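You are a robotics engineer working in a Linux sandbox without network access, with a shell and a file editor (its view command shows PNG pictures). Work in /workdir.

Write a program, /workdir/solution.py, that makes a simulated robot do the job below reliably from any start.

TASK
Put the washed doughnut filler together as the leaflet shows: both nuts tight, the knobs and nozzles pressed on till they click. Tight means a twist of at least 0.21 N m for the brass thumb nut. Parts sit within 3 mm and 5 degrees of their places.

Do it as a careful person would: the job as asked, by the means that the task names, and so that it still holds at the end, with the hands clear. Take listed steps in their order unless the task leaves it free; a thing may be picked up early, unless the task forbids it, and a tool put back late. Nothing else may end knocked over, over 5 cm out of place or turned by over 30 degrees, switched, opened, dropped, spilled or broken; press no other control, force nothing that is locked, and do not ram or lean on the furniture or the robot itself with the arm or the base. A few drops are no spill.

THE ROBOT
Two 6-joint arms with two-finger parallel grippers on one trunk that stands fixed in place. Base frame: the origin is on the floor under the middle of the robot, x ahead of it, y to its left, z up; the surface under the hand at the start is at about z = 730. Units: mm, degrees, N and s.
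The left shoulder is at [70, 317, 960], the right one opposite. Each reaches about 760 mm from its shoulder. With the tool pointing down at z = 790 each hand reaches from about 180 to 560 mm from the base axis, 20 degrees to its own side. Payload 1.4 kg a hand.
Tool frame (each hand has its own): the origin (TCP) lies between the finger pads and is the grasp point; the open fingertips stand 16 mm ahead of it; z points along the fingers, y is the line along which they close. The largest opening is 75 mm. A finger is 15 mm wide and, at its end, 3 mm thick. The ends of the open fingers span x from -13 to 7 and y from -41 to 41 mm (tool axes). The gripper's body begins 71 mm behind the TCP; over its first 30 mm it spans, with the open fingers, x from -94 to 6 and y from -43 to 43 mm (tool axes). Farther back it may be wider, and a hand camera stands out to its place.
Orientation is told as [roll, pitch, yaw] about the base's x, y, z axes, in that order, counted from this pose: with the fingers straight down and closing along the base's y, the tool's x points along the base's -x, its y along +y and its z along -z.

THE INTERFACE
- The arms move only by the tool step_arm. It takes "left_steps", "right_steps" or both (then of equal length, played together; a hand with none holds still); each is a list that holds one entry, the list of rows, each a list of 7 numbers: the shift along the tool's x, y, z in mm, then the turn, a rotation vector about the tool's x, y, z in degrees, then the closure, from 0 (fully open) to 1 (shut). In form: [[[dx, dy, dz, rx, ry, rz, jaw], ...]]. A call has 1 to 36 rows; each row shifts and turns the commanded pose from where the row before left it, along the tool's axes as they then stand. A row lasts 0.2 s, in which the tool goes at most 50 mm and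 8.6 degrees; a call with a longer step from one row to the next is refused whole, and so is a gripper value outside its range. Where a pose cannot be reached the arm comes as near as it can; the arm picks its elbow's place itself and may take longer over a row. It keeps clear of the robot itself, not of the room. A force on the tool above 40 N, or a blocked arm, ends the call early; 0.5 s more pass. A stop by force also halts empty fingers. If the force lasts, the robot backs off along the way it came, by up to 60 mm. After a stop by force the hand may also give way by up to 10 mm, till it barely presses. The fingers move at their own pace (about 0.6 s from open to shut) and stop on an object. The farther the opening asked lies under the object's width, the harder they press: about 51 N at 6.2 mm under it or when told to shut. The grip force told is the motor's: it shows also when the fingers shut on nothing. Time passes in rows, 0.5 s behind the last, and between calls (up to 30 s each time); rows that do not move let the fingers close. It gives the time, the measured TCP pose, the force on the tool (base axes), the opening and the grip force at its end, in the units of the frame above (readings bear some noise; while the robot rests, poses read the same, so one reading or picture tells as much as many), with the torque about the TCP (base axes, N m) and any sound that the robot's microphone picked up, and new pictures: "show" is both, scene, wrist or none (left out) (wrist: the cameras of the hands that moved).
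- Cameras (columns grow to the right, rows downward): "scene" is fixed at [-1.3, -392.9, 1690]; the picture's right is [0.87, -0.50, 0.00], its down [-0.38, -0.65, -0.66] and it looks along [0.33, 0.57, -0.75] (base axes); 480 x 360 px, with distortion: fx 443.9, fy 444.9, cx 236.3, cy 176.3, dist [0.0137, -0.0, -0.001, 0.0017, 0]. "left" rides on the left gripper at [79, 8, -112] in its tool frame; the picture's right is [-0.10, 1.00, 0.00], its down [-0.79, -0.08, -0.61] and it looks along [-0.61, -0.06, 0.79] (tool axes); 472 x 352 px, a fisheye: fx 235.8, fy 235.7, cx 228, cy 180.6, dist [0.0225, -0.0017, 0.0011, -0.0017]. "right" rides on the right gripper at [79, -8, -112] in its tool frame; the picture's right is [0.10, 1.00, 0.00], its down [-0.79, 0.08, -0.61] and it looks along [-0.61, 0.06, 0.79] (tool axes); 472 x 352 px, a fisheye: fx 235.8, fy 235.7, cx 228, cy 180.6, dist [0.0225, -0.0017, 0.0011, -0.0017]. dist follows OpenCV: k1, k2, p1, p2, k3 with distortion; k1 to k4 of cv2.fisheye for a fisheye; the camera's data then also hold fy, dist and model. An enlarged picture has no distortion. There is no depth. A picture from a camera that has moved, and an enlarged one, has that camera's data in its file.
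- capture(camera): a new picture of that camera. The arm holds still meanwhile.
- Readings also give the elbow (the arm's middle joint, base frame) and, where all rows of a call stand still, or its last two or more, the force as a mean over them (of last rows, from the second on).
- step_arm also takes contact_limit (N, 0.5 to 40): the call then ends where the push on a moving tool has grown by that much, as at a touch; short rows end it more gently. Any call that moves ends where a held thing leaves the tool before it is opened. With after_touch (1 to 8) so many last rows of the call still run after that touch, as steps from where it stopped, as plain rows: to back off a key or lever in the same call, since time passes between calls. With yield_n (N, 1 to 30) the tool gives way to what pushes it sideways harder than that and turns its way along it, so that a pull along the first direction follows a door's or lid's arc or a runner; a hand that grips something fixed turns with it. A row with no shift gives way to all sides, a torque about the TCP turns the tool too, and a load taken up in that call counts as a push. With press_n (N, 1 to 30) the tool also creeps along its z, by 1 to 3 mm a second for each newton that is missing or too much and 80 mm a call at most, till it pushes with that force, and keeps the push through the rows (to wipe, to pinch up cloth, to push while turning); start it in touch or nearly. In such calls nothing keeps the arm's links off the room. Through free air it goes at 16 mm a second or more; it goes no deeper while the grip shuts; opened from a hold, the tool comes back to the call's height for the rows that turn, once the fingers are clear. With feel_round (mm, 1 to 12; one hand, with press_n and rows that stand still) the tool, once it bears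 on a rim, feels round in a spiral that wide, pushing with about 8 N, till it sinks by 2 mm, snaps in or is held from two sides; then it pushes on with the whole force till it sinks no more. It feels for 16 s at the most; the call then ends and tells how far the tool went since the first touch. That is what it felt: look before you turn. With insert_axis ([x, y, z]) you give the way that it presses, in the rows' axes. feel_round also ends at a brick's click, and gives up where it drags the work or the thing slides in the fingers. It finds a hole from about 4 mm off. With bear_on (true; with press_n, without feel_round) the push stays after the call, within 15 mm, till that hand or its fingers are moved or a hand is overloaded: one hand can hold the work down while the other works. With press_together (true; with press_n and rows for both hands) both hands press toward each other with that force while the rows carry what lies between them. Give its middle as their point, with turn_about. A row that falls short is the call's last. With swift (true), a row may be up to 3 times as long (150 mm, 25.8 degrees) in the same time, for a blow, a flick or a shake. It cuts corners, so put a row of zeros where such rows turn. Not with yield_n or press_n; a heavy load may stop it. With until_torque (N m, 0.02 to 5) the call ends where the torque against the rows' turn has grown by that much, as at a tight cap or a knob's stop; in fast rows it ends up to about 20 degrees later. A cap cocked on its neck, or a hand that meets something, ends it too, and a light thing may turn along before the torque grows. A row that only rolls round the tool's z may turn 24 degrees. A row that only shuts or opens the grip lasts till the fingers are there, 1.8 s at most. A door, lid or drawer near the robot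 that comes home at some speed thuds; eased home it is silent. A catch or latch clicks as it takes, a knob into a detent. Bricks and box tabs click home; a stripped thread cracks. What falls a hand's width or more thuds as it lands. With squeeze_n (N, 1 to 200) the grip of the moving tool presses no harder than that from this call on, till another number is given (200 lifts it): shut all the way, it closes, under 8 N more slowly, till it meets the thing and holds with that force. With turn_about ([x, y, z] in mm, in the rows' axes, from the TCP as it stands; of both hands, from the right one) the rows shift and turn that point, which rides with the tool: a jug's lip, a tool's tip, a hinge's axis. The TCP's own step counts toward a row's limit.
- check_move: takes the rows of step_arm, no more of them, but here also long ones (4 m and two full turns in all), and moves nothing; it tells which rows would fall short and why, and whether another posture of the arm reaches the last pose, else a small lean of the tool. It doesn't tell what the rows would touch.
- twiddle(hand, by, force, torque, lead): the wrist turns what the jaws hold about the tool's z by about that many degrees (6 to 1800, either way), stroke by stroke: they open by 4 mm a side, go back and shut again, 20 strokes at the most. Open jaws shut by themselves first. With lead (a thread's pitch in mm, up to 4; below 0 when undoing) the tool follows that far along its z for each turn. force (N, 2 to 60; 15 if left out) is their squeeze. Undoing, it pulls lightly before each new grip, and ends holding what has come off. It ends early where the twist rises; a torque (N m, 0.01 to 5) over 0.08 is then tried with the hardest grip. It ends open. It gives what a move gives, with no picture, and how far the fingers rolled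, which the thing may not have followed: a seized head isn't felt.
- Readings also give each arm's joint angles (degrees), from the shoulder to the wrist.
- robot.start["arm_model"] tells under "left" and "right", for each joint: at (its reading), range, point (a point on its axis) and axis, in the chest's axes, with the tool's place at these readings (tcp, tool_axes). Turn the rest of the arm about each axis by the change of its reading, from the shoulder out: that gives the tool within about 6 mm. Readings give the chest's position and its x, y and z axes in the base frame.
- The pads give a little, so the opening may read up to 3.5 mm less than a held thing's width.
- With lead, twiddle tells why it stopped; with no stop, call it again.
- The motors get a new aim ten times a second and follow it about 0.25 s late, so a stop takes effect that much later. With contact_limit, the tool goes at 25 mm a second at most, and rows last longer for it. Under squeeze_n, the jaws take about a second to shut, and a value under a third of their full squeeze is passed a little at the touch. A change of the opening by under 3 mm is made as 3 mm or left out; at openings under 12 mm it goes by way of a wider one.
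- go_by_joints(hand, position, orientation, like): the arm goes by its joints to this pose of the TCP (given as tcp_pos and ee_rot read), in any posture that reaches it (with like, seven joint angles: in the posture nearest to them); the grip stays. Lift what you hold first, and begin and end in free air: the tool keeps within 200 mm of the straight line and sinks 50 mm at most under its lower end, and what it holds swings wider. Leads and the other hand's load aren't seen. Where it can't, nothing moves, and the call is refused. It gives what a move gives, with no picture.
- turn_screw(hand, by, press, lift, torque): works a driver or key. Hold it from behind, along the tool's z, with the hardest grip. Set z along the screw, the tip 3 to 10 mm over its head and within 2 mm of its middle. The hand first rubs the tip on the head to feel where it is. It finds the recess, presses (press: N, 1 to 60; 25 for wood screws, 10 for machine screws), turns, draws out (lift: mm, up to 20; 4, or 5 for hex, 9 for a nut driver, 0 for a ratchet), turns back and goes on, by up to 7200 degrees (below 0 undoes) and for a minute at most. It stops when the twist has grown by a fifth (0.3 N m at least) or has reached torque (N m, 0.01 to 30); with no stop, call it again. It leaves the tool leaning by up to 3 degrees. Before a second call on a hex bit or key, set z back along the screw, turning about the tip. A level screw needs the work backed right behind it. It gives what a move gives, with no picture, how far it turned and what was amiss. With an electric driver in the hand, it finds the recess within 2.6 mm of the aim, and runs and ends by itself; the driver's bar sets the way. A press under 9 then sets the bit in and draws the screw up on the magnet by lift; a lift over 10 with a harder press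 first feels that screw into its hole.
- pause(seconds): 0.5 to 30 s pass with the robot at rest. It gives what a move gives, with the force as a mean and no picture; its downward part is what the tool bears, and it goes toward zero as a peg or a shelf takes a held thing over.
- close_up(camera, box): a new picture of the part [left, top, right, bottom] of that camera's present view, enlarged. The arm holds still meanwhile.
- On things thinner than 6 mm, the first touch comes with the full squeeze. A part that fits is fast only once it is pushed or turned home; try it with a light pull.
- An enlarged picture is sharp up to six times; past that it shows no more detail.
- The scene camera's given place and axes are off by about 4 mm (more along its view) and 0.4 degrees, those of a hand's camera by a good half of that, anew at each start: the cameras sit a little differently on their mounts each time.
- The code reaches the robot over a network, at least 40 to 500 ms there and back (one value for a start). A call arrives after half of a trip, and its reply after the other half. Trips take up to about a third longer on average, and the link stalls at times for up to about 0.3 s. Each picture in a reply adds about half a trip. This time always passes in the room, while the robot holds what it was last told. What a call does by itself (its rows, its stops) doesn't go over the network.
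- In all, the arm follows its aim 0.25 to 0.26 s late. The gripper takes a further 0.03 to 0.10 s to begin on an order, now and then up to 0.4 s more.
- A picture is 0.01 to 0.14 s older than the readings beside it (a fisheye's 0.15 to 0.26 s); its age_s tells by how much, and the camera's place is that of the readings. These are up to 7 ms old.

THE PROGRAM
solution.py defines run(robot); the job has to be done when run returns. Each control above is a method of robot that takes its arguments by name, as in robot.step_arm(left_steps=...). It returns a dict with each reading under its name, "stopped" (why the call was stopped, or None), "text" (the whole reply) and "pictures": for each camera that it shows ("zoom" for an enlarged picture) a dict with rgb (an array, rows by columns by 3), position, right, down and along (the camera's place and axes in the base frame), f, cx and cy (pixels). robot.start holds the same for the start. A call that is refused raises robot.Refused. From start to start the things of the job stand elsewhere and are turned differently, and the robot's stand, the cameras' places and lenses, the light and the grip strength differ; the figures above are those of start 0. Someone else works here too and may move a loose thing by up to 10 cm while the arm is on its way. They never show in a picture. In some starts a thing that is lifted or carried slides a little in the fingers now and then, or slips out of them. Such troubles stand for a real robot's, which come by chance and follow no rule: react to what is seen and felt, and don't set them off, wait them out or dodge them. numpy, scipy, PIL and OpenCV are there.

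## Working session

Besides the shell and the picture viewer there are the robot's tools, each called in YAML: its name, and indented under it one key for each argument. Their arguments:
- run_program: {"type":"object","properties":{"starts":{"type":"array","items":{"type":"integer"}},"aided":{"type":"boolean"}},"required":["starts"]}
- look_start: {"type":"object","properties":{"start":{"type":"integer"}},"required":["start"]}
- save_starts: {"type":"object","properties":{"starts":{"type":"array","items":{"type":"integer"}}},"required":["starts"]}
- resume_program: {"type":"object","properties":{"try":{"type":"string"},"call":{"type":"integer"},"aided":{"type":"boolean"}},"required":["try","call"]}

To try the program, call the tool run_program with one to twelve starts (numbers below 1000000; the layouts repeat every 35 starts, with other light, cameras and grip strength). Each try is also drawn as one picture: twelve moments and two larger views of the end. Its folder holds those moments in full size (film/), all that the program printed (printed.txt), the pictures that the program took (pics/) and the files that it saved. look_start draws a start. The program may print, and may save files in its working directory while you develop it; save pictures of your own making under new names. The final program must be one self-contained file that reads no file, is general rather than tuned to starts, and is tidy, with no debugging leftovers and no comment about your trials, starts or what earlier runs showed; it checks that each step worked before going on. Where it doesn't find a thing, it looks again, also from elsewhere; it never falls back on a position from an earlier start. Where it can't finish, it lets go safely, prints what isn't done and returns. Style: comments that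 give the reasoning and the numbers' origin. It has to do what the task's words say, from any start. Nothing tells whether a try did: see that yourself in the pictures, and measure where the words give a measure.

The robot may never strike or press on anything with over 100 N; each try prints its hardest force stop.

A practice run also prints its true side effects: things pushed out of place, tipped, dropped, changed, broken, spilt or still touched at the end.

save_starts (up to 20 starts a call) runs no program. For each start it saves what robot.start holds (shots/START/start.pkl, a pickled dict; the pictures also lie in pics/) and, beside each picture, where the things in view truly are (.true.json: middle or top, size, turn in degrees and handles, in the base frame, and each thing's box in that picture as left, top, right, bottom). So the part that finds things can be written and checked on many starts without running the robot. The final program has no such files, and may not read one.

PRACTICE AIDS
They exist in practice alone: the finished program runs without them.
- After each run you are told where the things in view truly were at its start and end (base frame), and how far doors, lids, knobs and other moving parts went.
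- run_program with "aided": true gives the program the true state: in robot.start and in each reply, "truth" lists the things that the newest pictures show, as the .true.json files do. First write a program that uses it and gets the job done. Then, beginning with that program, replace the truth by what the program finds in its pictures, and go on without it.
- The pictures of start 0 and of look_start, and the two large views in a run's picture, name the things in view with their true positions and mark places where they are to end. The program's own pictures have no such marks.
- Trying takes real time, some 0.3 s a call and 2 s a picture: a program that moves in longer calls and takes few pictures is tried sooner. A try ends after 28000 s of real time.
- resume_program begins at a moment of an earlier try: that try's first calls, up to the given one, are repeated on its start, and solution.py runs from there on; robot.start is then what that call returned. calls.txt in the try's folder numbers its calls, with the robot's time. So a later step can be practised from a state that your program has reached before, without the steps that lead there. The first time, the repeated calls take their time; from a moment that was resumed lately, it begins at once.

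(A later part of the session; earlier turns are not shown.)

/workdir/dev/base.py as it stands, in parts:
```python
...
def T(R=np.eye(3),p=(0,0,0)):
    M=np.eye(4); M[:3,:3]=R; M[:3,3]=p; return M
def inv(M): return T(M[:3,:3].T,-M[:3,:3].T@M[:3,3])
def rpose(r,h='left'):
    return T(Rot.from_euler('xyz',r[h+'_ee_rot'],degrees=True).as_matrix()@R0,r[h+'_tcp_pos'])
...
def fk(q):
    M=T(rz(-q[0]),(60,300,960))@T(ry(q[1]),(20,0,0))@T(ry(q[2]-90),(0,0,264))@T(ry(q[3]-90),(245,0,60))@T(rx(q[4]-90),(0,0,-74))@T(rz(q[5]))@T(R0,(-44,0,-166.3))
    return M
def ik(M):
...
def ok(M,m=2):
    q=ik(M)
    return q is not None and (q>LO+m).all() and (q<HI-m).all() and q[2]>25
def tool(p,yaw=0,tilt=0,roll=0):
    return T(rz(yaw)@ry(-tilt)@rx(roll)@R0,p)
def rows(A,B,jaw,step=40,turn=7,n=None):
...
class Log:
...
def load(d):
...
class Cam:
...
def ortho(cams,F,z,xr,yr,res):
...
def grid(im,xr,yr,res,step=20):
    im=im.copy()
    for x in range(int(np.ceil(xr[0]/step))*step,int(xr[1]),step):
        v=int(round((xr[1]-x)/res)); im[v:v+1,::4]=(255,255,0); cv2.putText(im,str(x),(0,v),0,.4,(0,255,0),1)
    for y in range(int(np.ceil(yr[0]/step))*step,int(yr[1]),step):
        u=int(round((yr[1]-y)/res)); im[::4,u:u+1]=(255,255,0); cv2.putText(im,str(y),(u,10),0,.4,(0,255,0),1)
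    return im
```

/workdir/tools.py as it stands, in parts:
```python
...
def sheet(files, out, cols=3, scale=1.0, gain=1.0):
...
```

View /workdir/tmp/s.png

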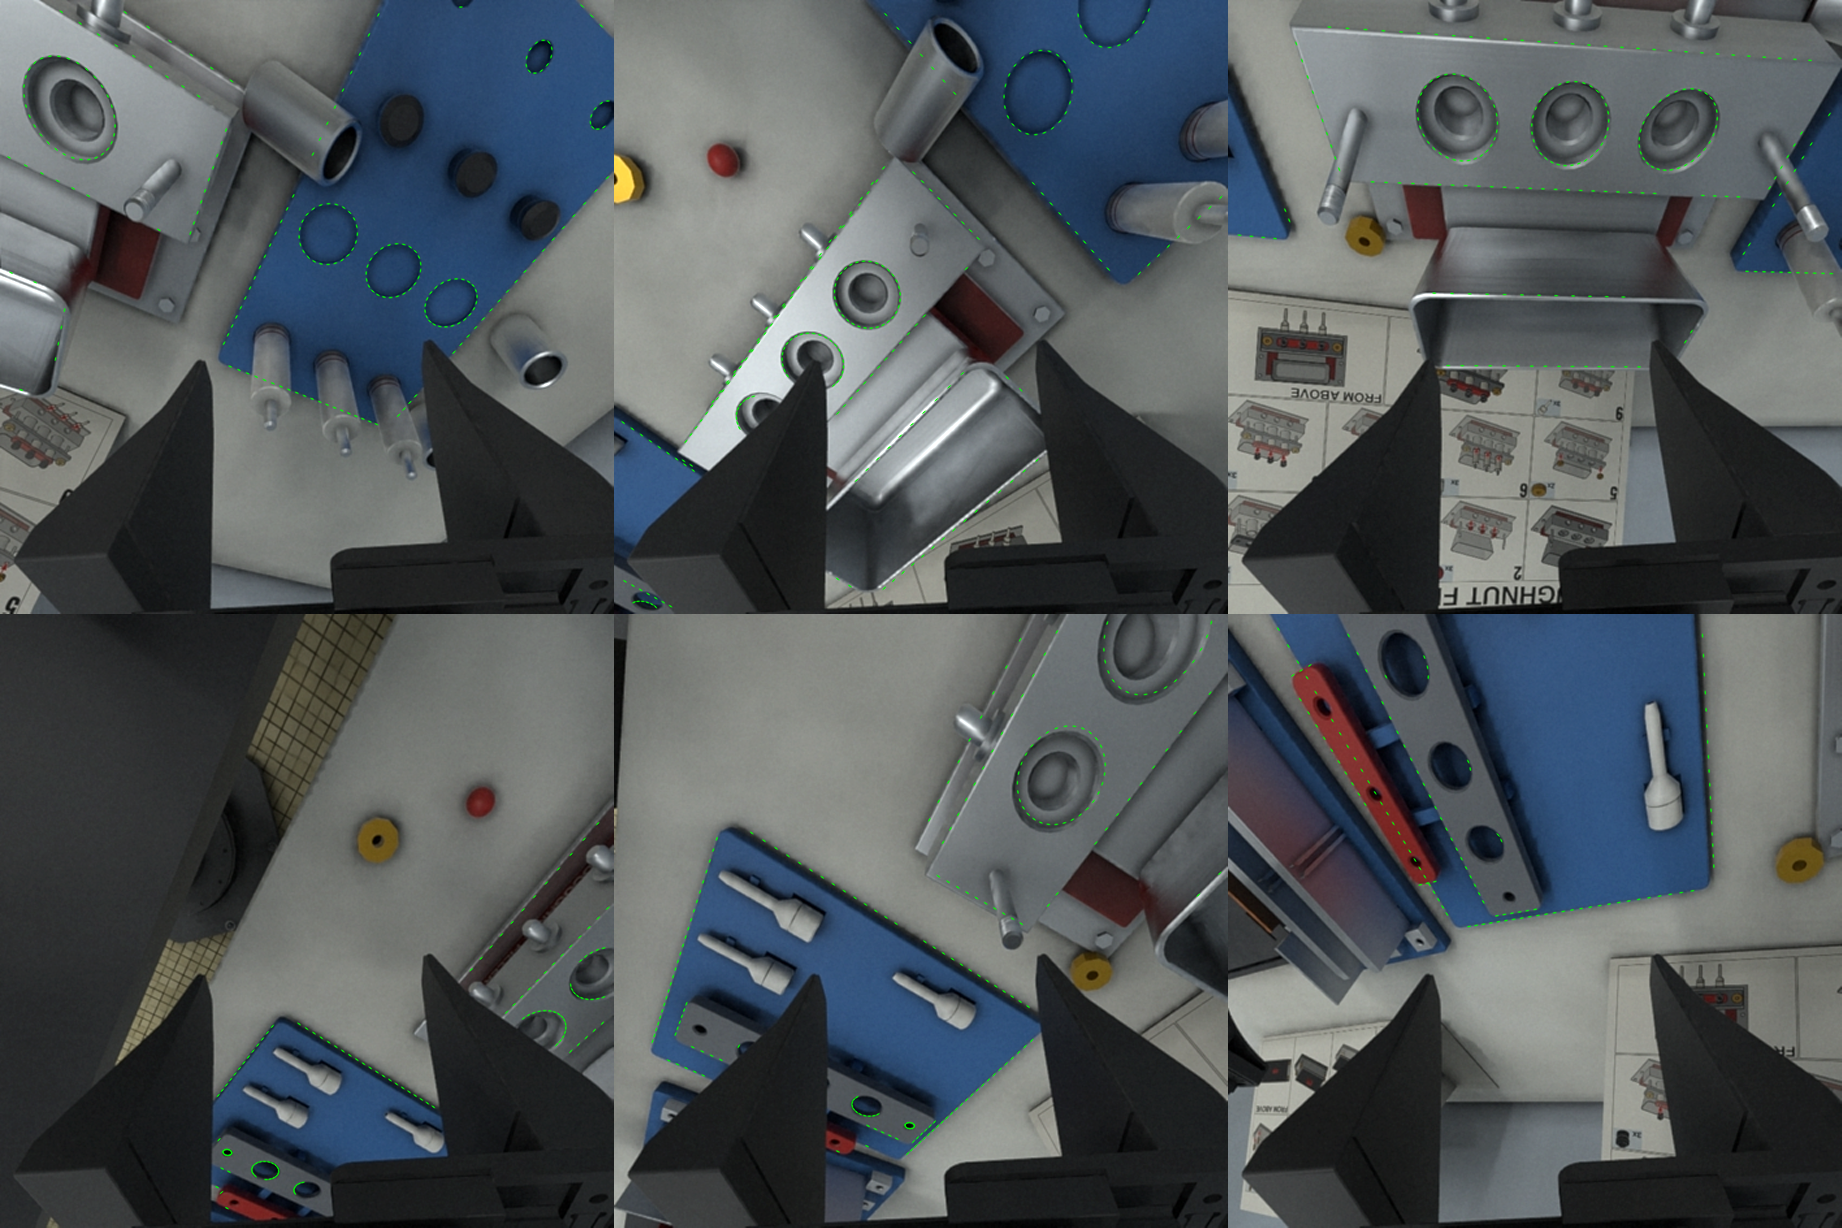

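```bash
cd /workdir; cat > solution.py <<'E'
import sys; sys.path.insert(0,'/workdir/dev')
from base import *
def run(robot):
    robot=Log(robot)
    cur=rpose(robot.start)
    def go(M,jaw=0,show='wrist'):
        nonlocal cur
        if not ok(M,0): print('no',M[:3,3],ik(M)); return False
        r=robot.step_arm(left_steps=[rows(cur,M,jaw)+[[0]*6+[jaw]]*3],show=show); cur=M
        if r['stopped']: print(r['stopped'])
        return True
    def scene():
        p=cur[:3,3]-70*cur[:3,2]; c=robot.start['pictures']['scene']
        d=p-c['position']; z=d@c['along']; u=d@c['right']/z*c['f']+c['cx']; v=d@c['down']/z*c['f']+c['cy']; w=170*c['f']/z
        robot.close_up(camera='scene',box=[int(max(0,u-w)),int(max(0,v-.75*w)),int(min(480,u+w)),int(min(360,v+.75*w))])
    for p,yaw,tilt in [((330,275,810),0,30),((400,200,860),20,15),((400,110,850),60,25),((340,520,830),0,30),((480,520,890),0,20),((450,430,900),80,25),((280,40,810),0,25),((330,110,810),-90,20),((400,0,820),-90,20),((330,-60,830),-20,10),((480,110,830),-20,15),((430,275,900),0,0)]:
        M=tool(p,yaw,tilt); U=M.copy(); U[2,3]=930; V=cur.copy(); V[2,3]=930
        go(V,show='none'); go(U,show='none')
        if not go(M): continue
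        robot.close_up(camera='left',box=[98,20,358,260])
        for b in ([128,30,238,140],[218,30,328,140],[128,120,238,230],[218,120,328,230]): robot.close_up(camera='left',box=b)
    go(tool((350,275,940),0,0))
    for yaw,tilt,roll,jaw in [(0,0,0,0),(0,0,0,.5),(0,0,0,1),(-35,0,0,0),(55,0,0,0),(55,0,0,1),(-100,0,0,0),(-35,0,-40,0),(55,40,0,0),(55,40,0,1),(-35,40,0,.5),(-35,0,40,1)]:
        if go(tool((350,275,940),yaw,tilt,roll),jaw):
            scene()
            if (yaw,tilt)==(0,0): robot.close_up(camera='left',box=[98,100,378,300])
E
```

```text
(no output)
```

run_program:
  starts: [3]

```text
start 3: the program ran to its end; ended at 127 s after 122 calls; force stops 0; side effects: none; picture: runs/008_start3/film.png
truly, at the start (base frame, mm): red valve ball middle [385.0, 658.0, 739.0], turned -14.0 degrees; steel barrel middle [282.0, 601.0, 760.0], turned 58.0 degrees; white piston middle [578.0, 582.0, 796.0], turned -87.0 degrees; red valve ball middle [664.0, 591.0, 739.0], turned 45.0 degrees; steel barrel middle [413.0, 385.0, 760.0], turned -10.0 degrees; white piston middle [581.0, 528.0, 796.0], turned -87.0 degrees; red valve ball middle [289.0, 347.0, 739.0], turned 117.0 degrees; steel barrel middle [544.0, 683.0, 760.0], turned -29.0 degrees; white piston middle [584.0, 473.0, 796.0], turned -87.0 degrees; grey clamp plate middle [422.0, -72.0, 760.0], turned -5.0 degrees; red press bar middle [416.0, -140.0, 760.0], turned -5.0 degrees; black knob middle [413.0, 573.0, 763.0], turned -87.0 degrees; white nozzle middle [334.0, 9.0, 750.0], turned -95.0 degrees; black knob middle [416.0, 518.0, 762.0], turned -87.0 degrees; white nozzle middle [339.0, 64.0, 750.0], turned -95.0 degrees; black knob middle [419.0, 463.0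, 762.0], turned -87.0 degrees
truly, at the end (base frame, mm): red valve ball middle [385.0, 658.0, 739.0], turned -14.0 degrees; steel barrel middle [282.0, 601.0, 760.0], turned 58.0 degrees; white piston middle [578.0, 582.0, 796.0], turned -87.0 degrees; red valve ball middle [664.0, 591.0, 739.0], turned 45.0 degrees; steel barrel middle [413.0, 385.0, 760.0], turned -10.0 degrees; white piston middle [581.0, 528.0, 796.0], turned -87.0 degrees; red valve ball middle [289.0, 347.0, 739.0], turned 117.0 degrees; steel barrel middle [544.0, 683.0, 760.0], turned -29.0 degrees; white piston middle [584.0, 473.0, 796.0], turned -87.0 degrees; grey clamp plate middle [422.0, -72.0, 760.0], turned -5.0 degrees; red press bar middle [416.0, -140.0, 760.0], turned -5.0 degrees; black knob middle [413.0, 573.0, 763.0], turned -87.0 degrees; white nozzle middle [334.0, 9.0, 750.0], turned -95.0 degrees; black knob middle [416.0, 518.0, 762.0], turned -87.0 degrees; white nozzle middle [339.0, 64.0, 750.0], turned -95.0 degrees; black knob middle [419.0, 463.0, 762.0], turned -87.0 degrees
no [350. 275. 940.] [ -5.50414447  36.1284496   76.95516696  95.50666899  60.7415879
 -48.11451706]
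```

```bash
cd /workdir; cat > tmp/v.py <<'E'
import sys; sys.path.insert(0,'dev'); sys.path.insert(0,'.')
from base import *; from tools import sheet
L=load('runs/008_start3')
z=[r['pictures']['zoom']['rgb'] for n,k,r in L if n=='close_up' and k['box']==[98,20,358,260]]
sheet(z,'tmp/s.png',cols=4,gain=1.)
z=[r['pictures']['zoom']['rgb'] for n,k,r in L if n=='close_up' and (k['camera']=='scene' or k['box']==[98,100,378,300])]
sheet([i[:400] for i in z],'tmp/s2.png',cols=4,gain=1.8)
E
python3 tmp/v.py
```

```text
(no output)
```

View /workdir/tmp/s.png

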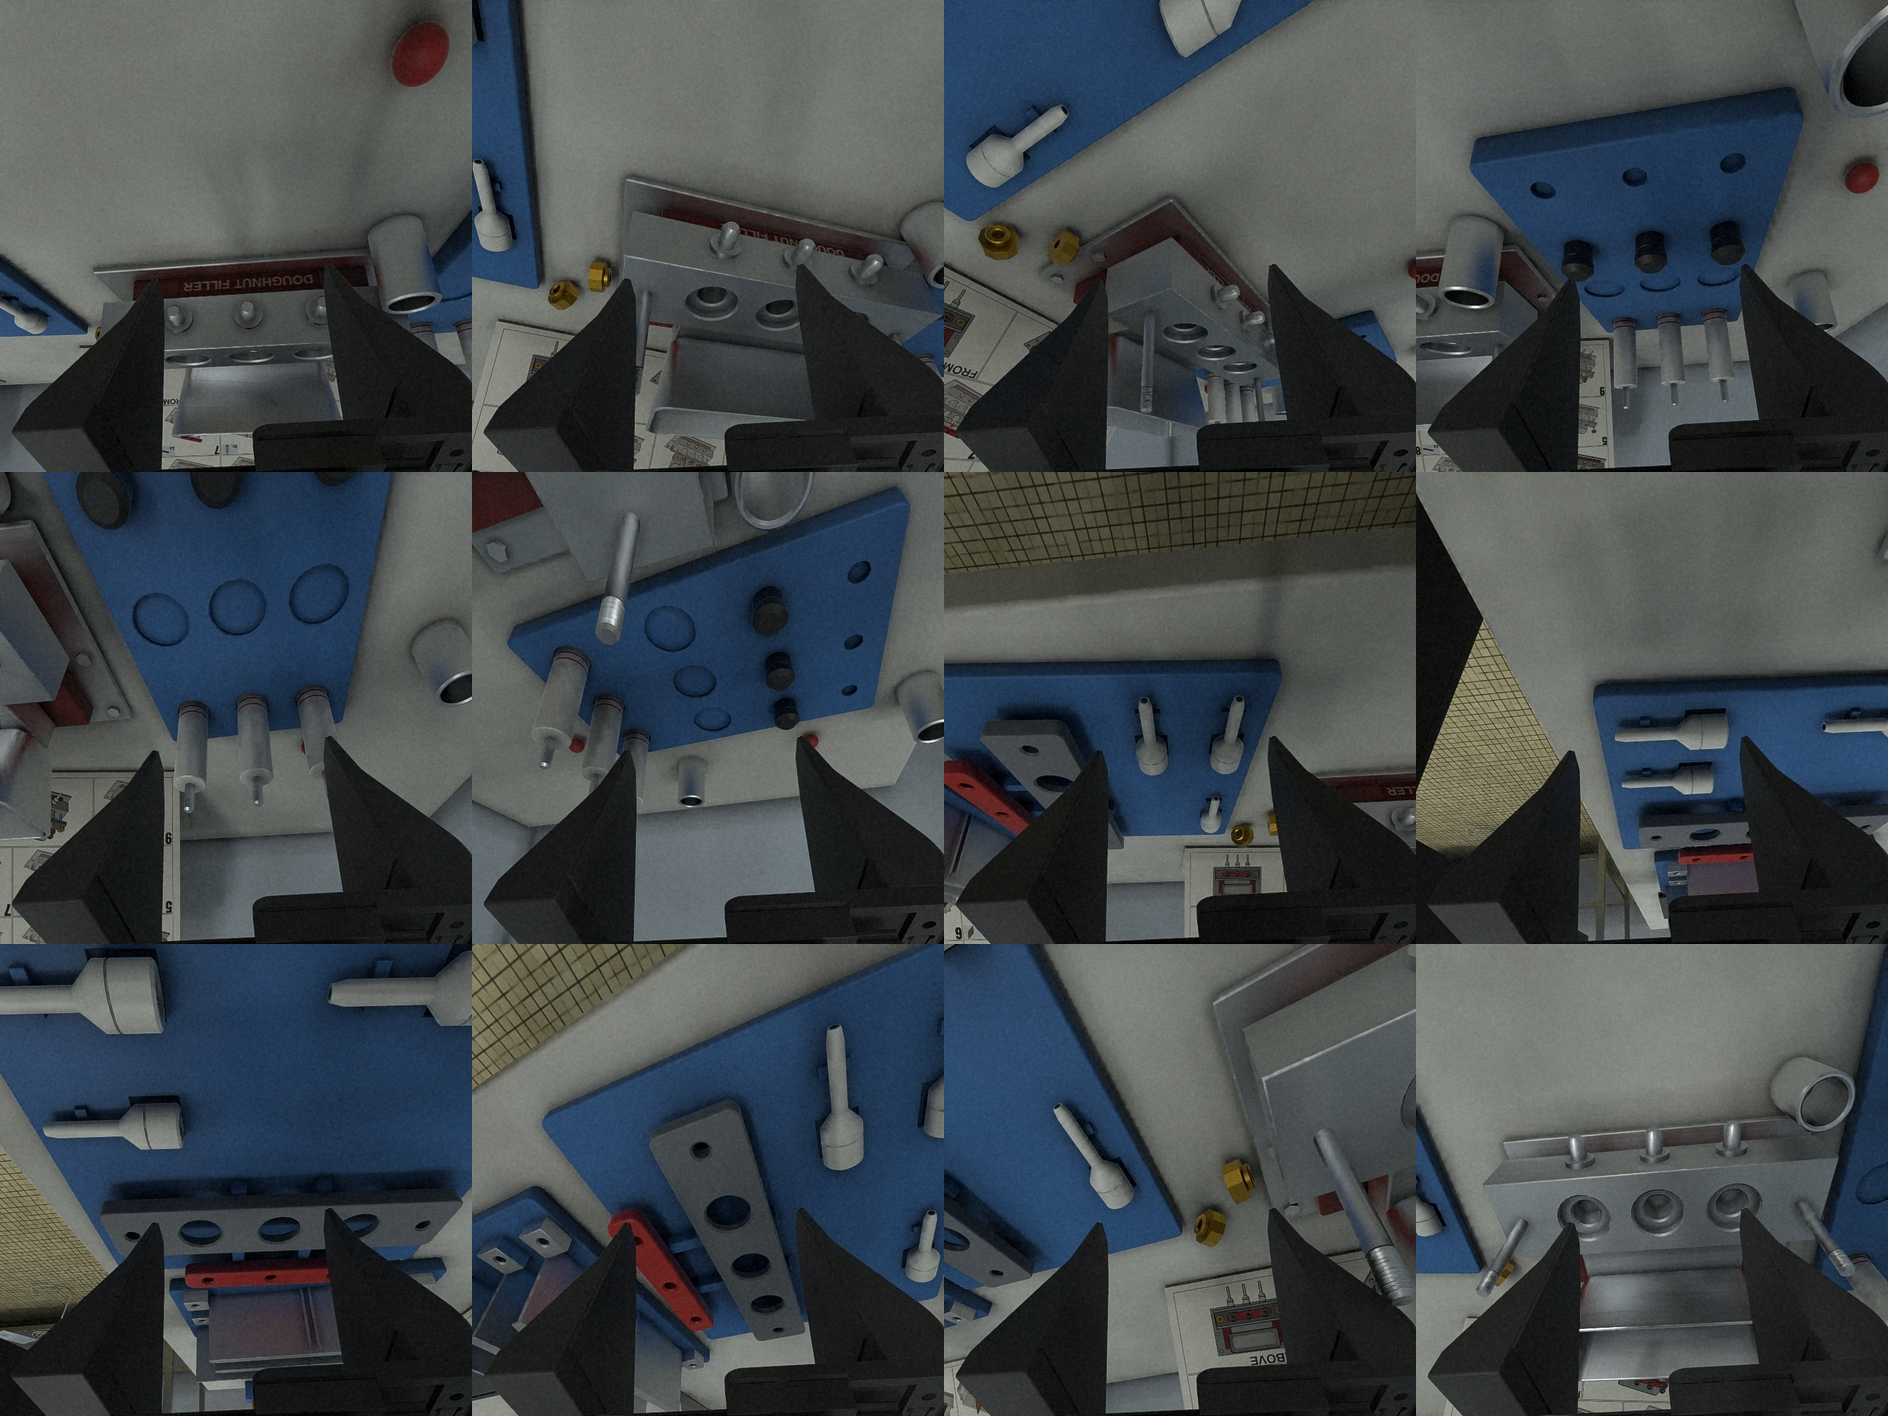

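View /workdir/tmp/s2.png

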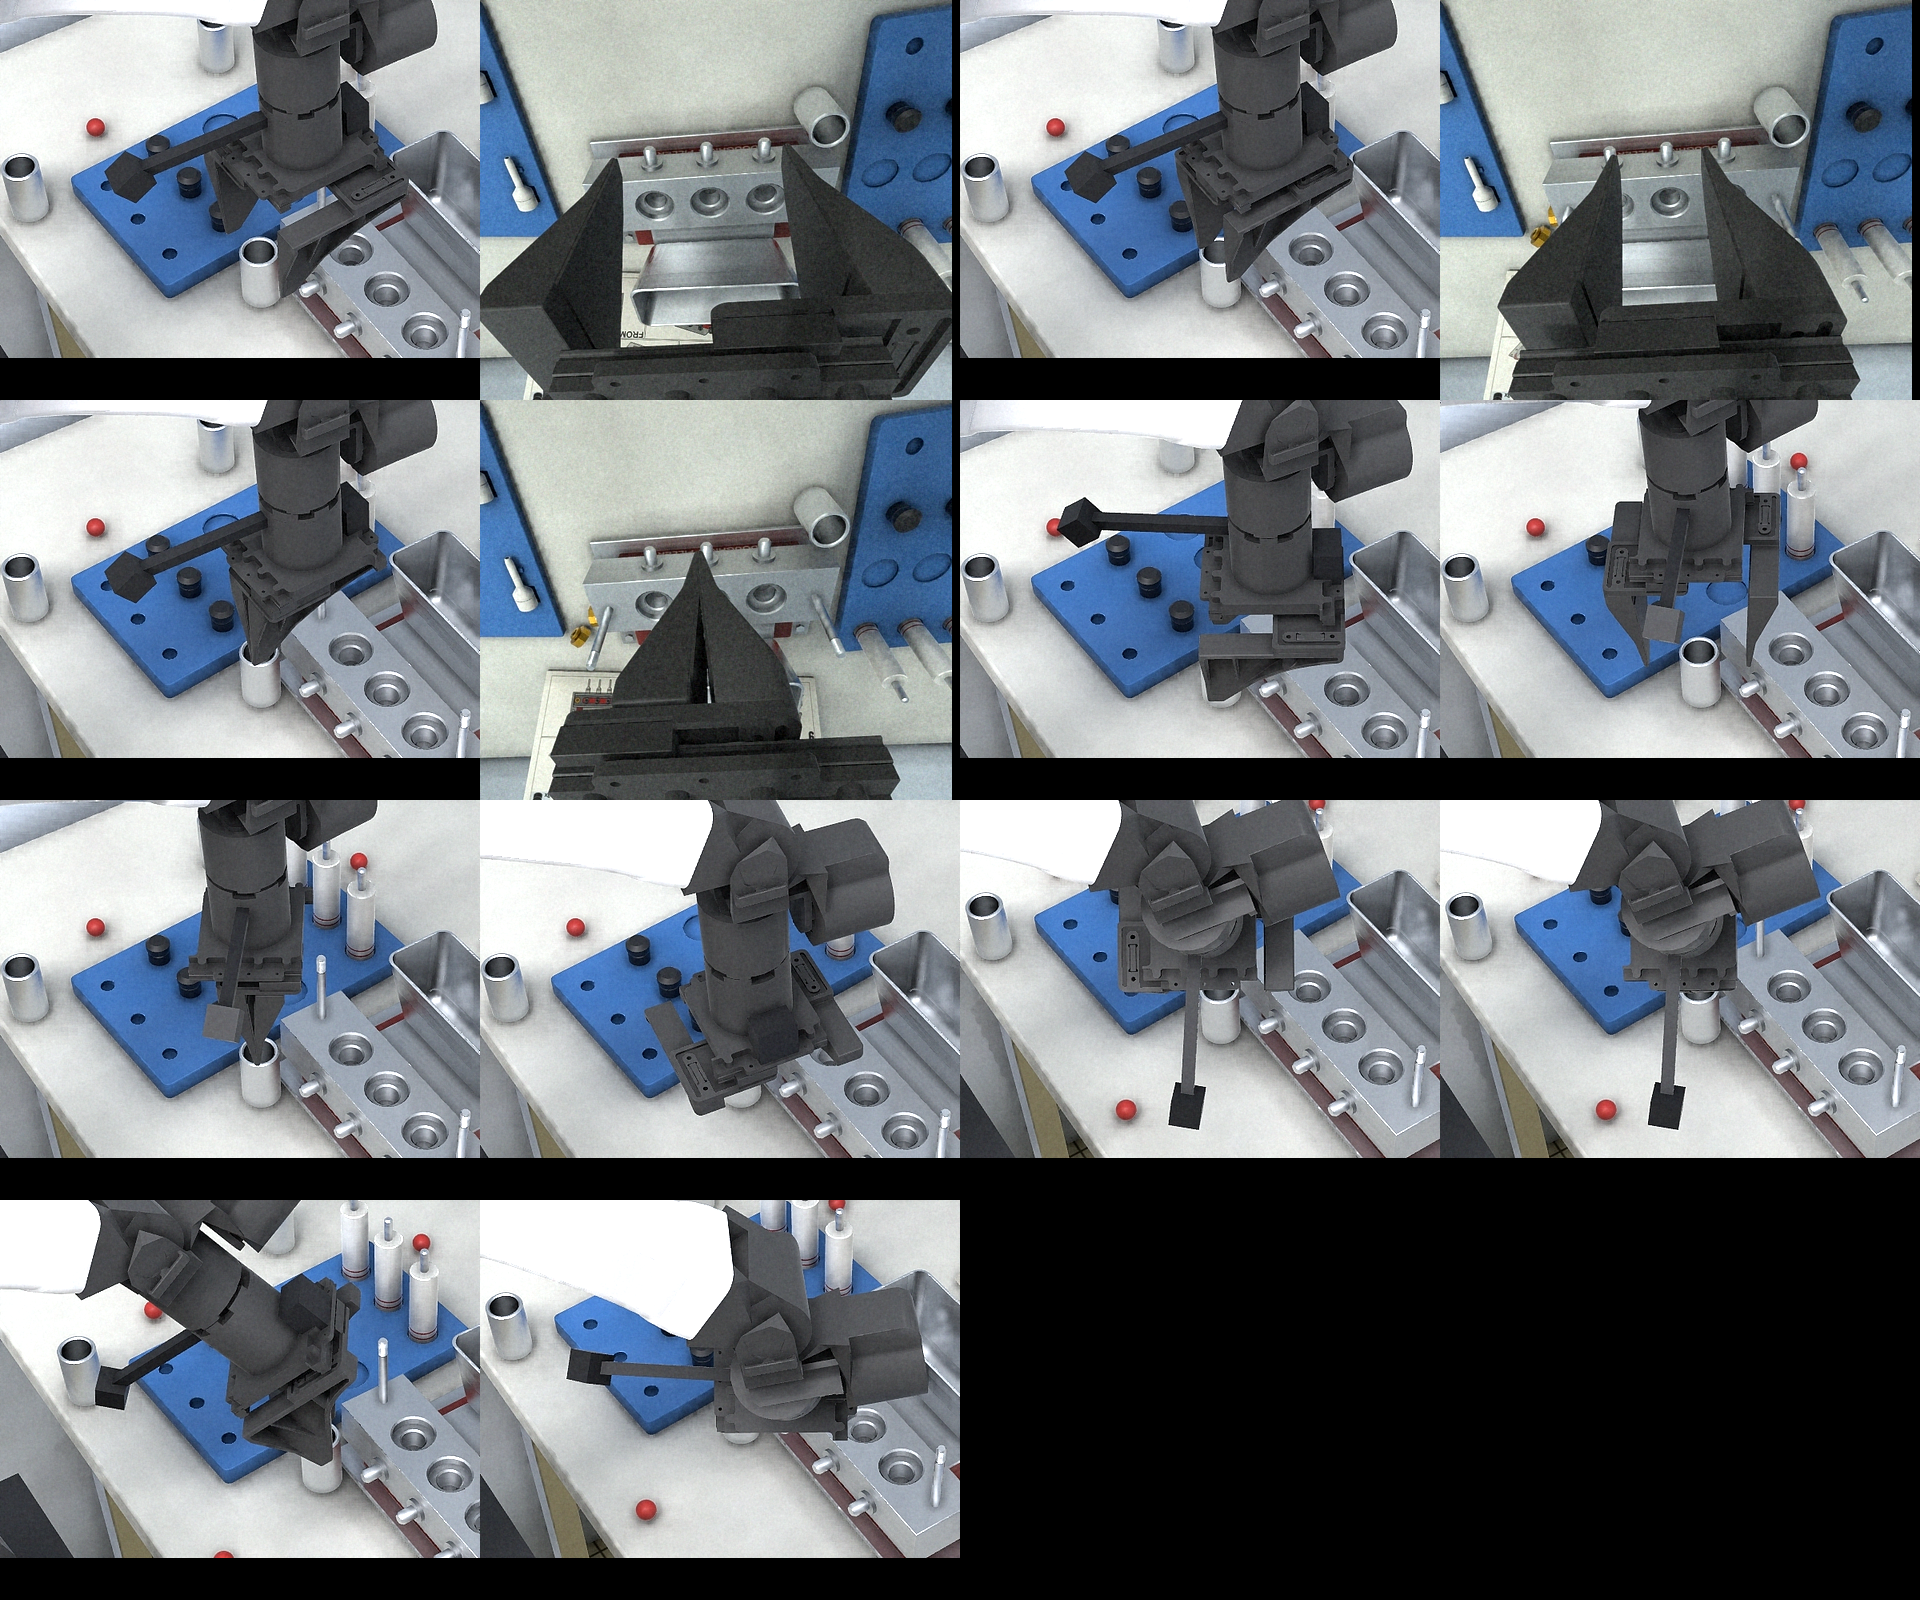

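```bash
cd /workdir; cat > tmp/v.py <<'E'
import sys; sys.path.insert(0,'dev'); sys.path.insert(0,'.')
from fit0 import *; from tools import sheet
L=load('runs/008_start3'); data,p=pickle.load(open('tmp/ba2.pkl','rb')); th=data[3]['th']
items=[]
for n,k,r in L:
    if n=='step_arm': M=rpose(r); w=r['left_grip_width']
    if n=='close_up' and (k['camera']=='scene' or k['box']==[98,100,378,300]):
        c=Cam(r['pictures']['zoom']); Mt=M
        if k['camera']=='scene': Mt=fk(ik(M)+th[:6])@T(Rot.from_rotvec(th[9:12],degrees=True).as_matrix(),th[6:9])
        items.append((c,Mt,w)); 
        if k['camera']=='left': print(w,inv(M)@c.T)
# plane frames: (up=-z, horizontal=x) at y=const ; (up=-z, horizontal=y) at x=const
def px(c,M,y): return grid(ortho([c],M@T(np.array([[0,0,-1],[1,0,0],[0,-1,0]]).T*1.),-y,(-30,150),(-120,110),.36),(-30,150),(-120,110),.36)
def py(c,M,x): return grid(ortho([c],M@T(np.array([[0,0,-1],[0,1,0],[1,0,0]]).T*1.),x,(-30,150),(-115,115),.36),(-30,150),(-115,115),.36)
ims=[px(*items[1][:2],-37.5),px(*items[1][:2],37.5),py(*items[1][:2],4),px(*items[6][:2],-42),py(*items[7][:2],4),px(*items[12][:2],-22)]
sheet(ims,'tmp/s.png',cols=3,gain=1.8)
z=[r['pictures']['zoom']['rgb'] for n,k,r in L if n=='close_up' and k['camera']=='left' and k['box'][2]-k['box'][0]<120]
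sheet([z[i] for i in (2*4+2,10*4+3,1*4+2,3*4+3,4*4+2,5*4+2,11*4+2,1*4+3)],'tmp/s2.png',cols=4,gain=1.4)
E
python3 tmp/v.py
```

```text
75.0 [[  -0.1    -0.79   -0.61   80.23]
 [   1.     -0.08   -0.06    7.52]
 [  -0.     -0.61    0.79 -112.01]
 [   0.      0.      0.      1.  ]]
38.1 [[  -0.1    -0.79   -0.61   80.13]
 [   1.     -0.08   -0.06    7.52]
 [  -0.     -0.61    0.79 -112.15]
 [   0.      0.      0.      1.  ]]
0.0 [[  -0.1    -0.79   -0.61   80.13]
 [   1.     -0.08   -0.06    7.52]
 [  -0.     -0.61    0.79 -112.15]
 [   0.      0.      0.      1.  ]]
```

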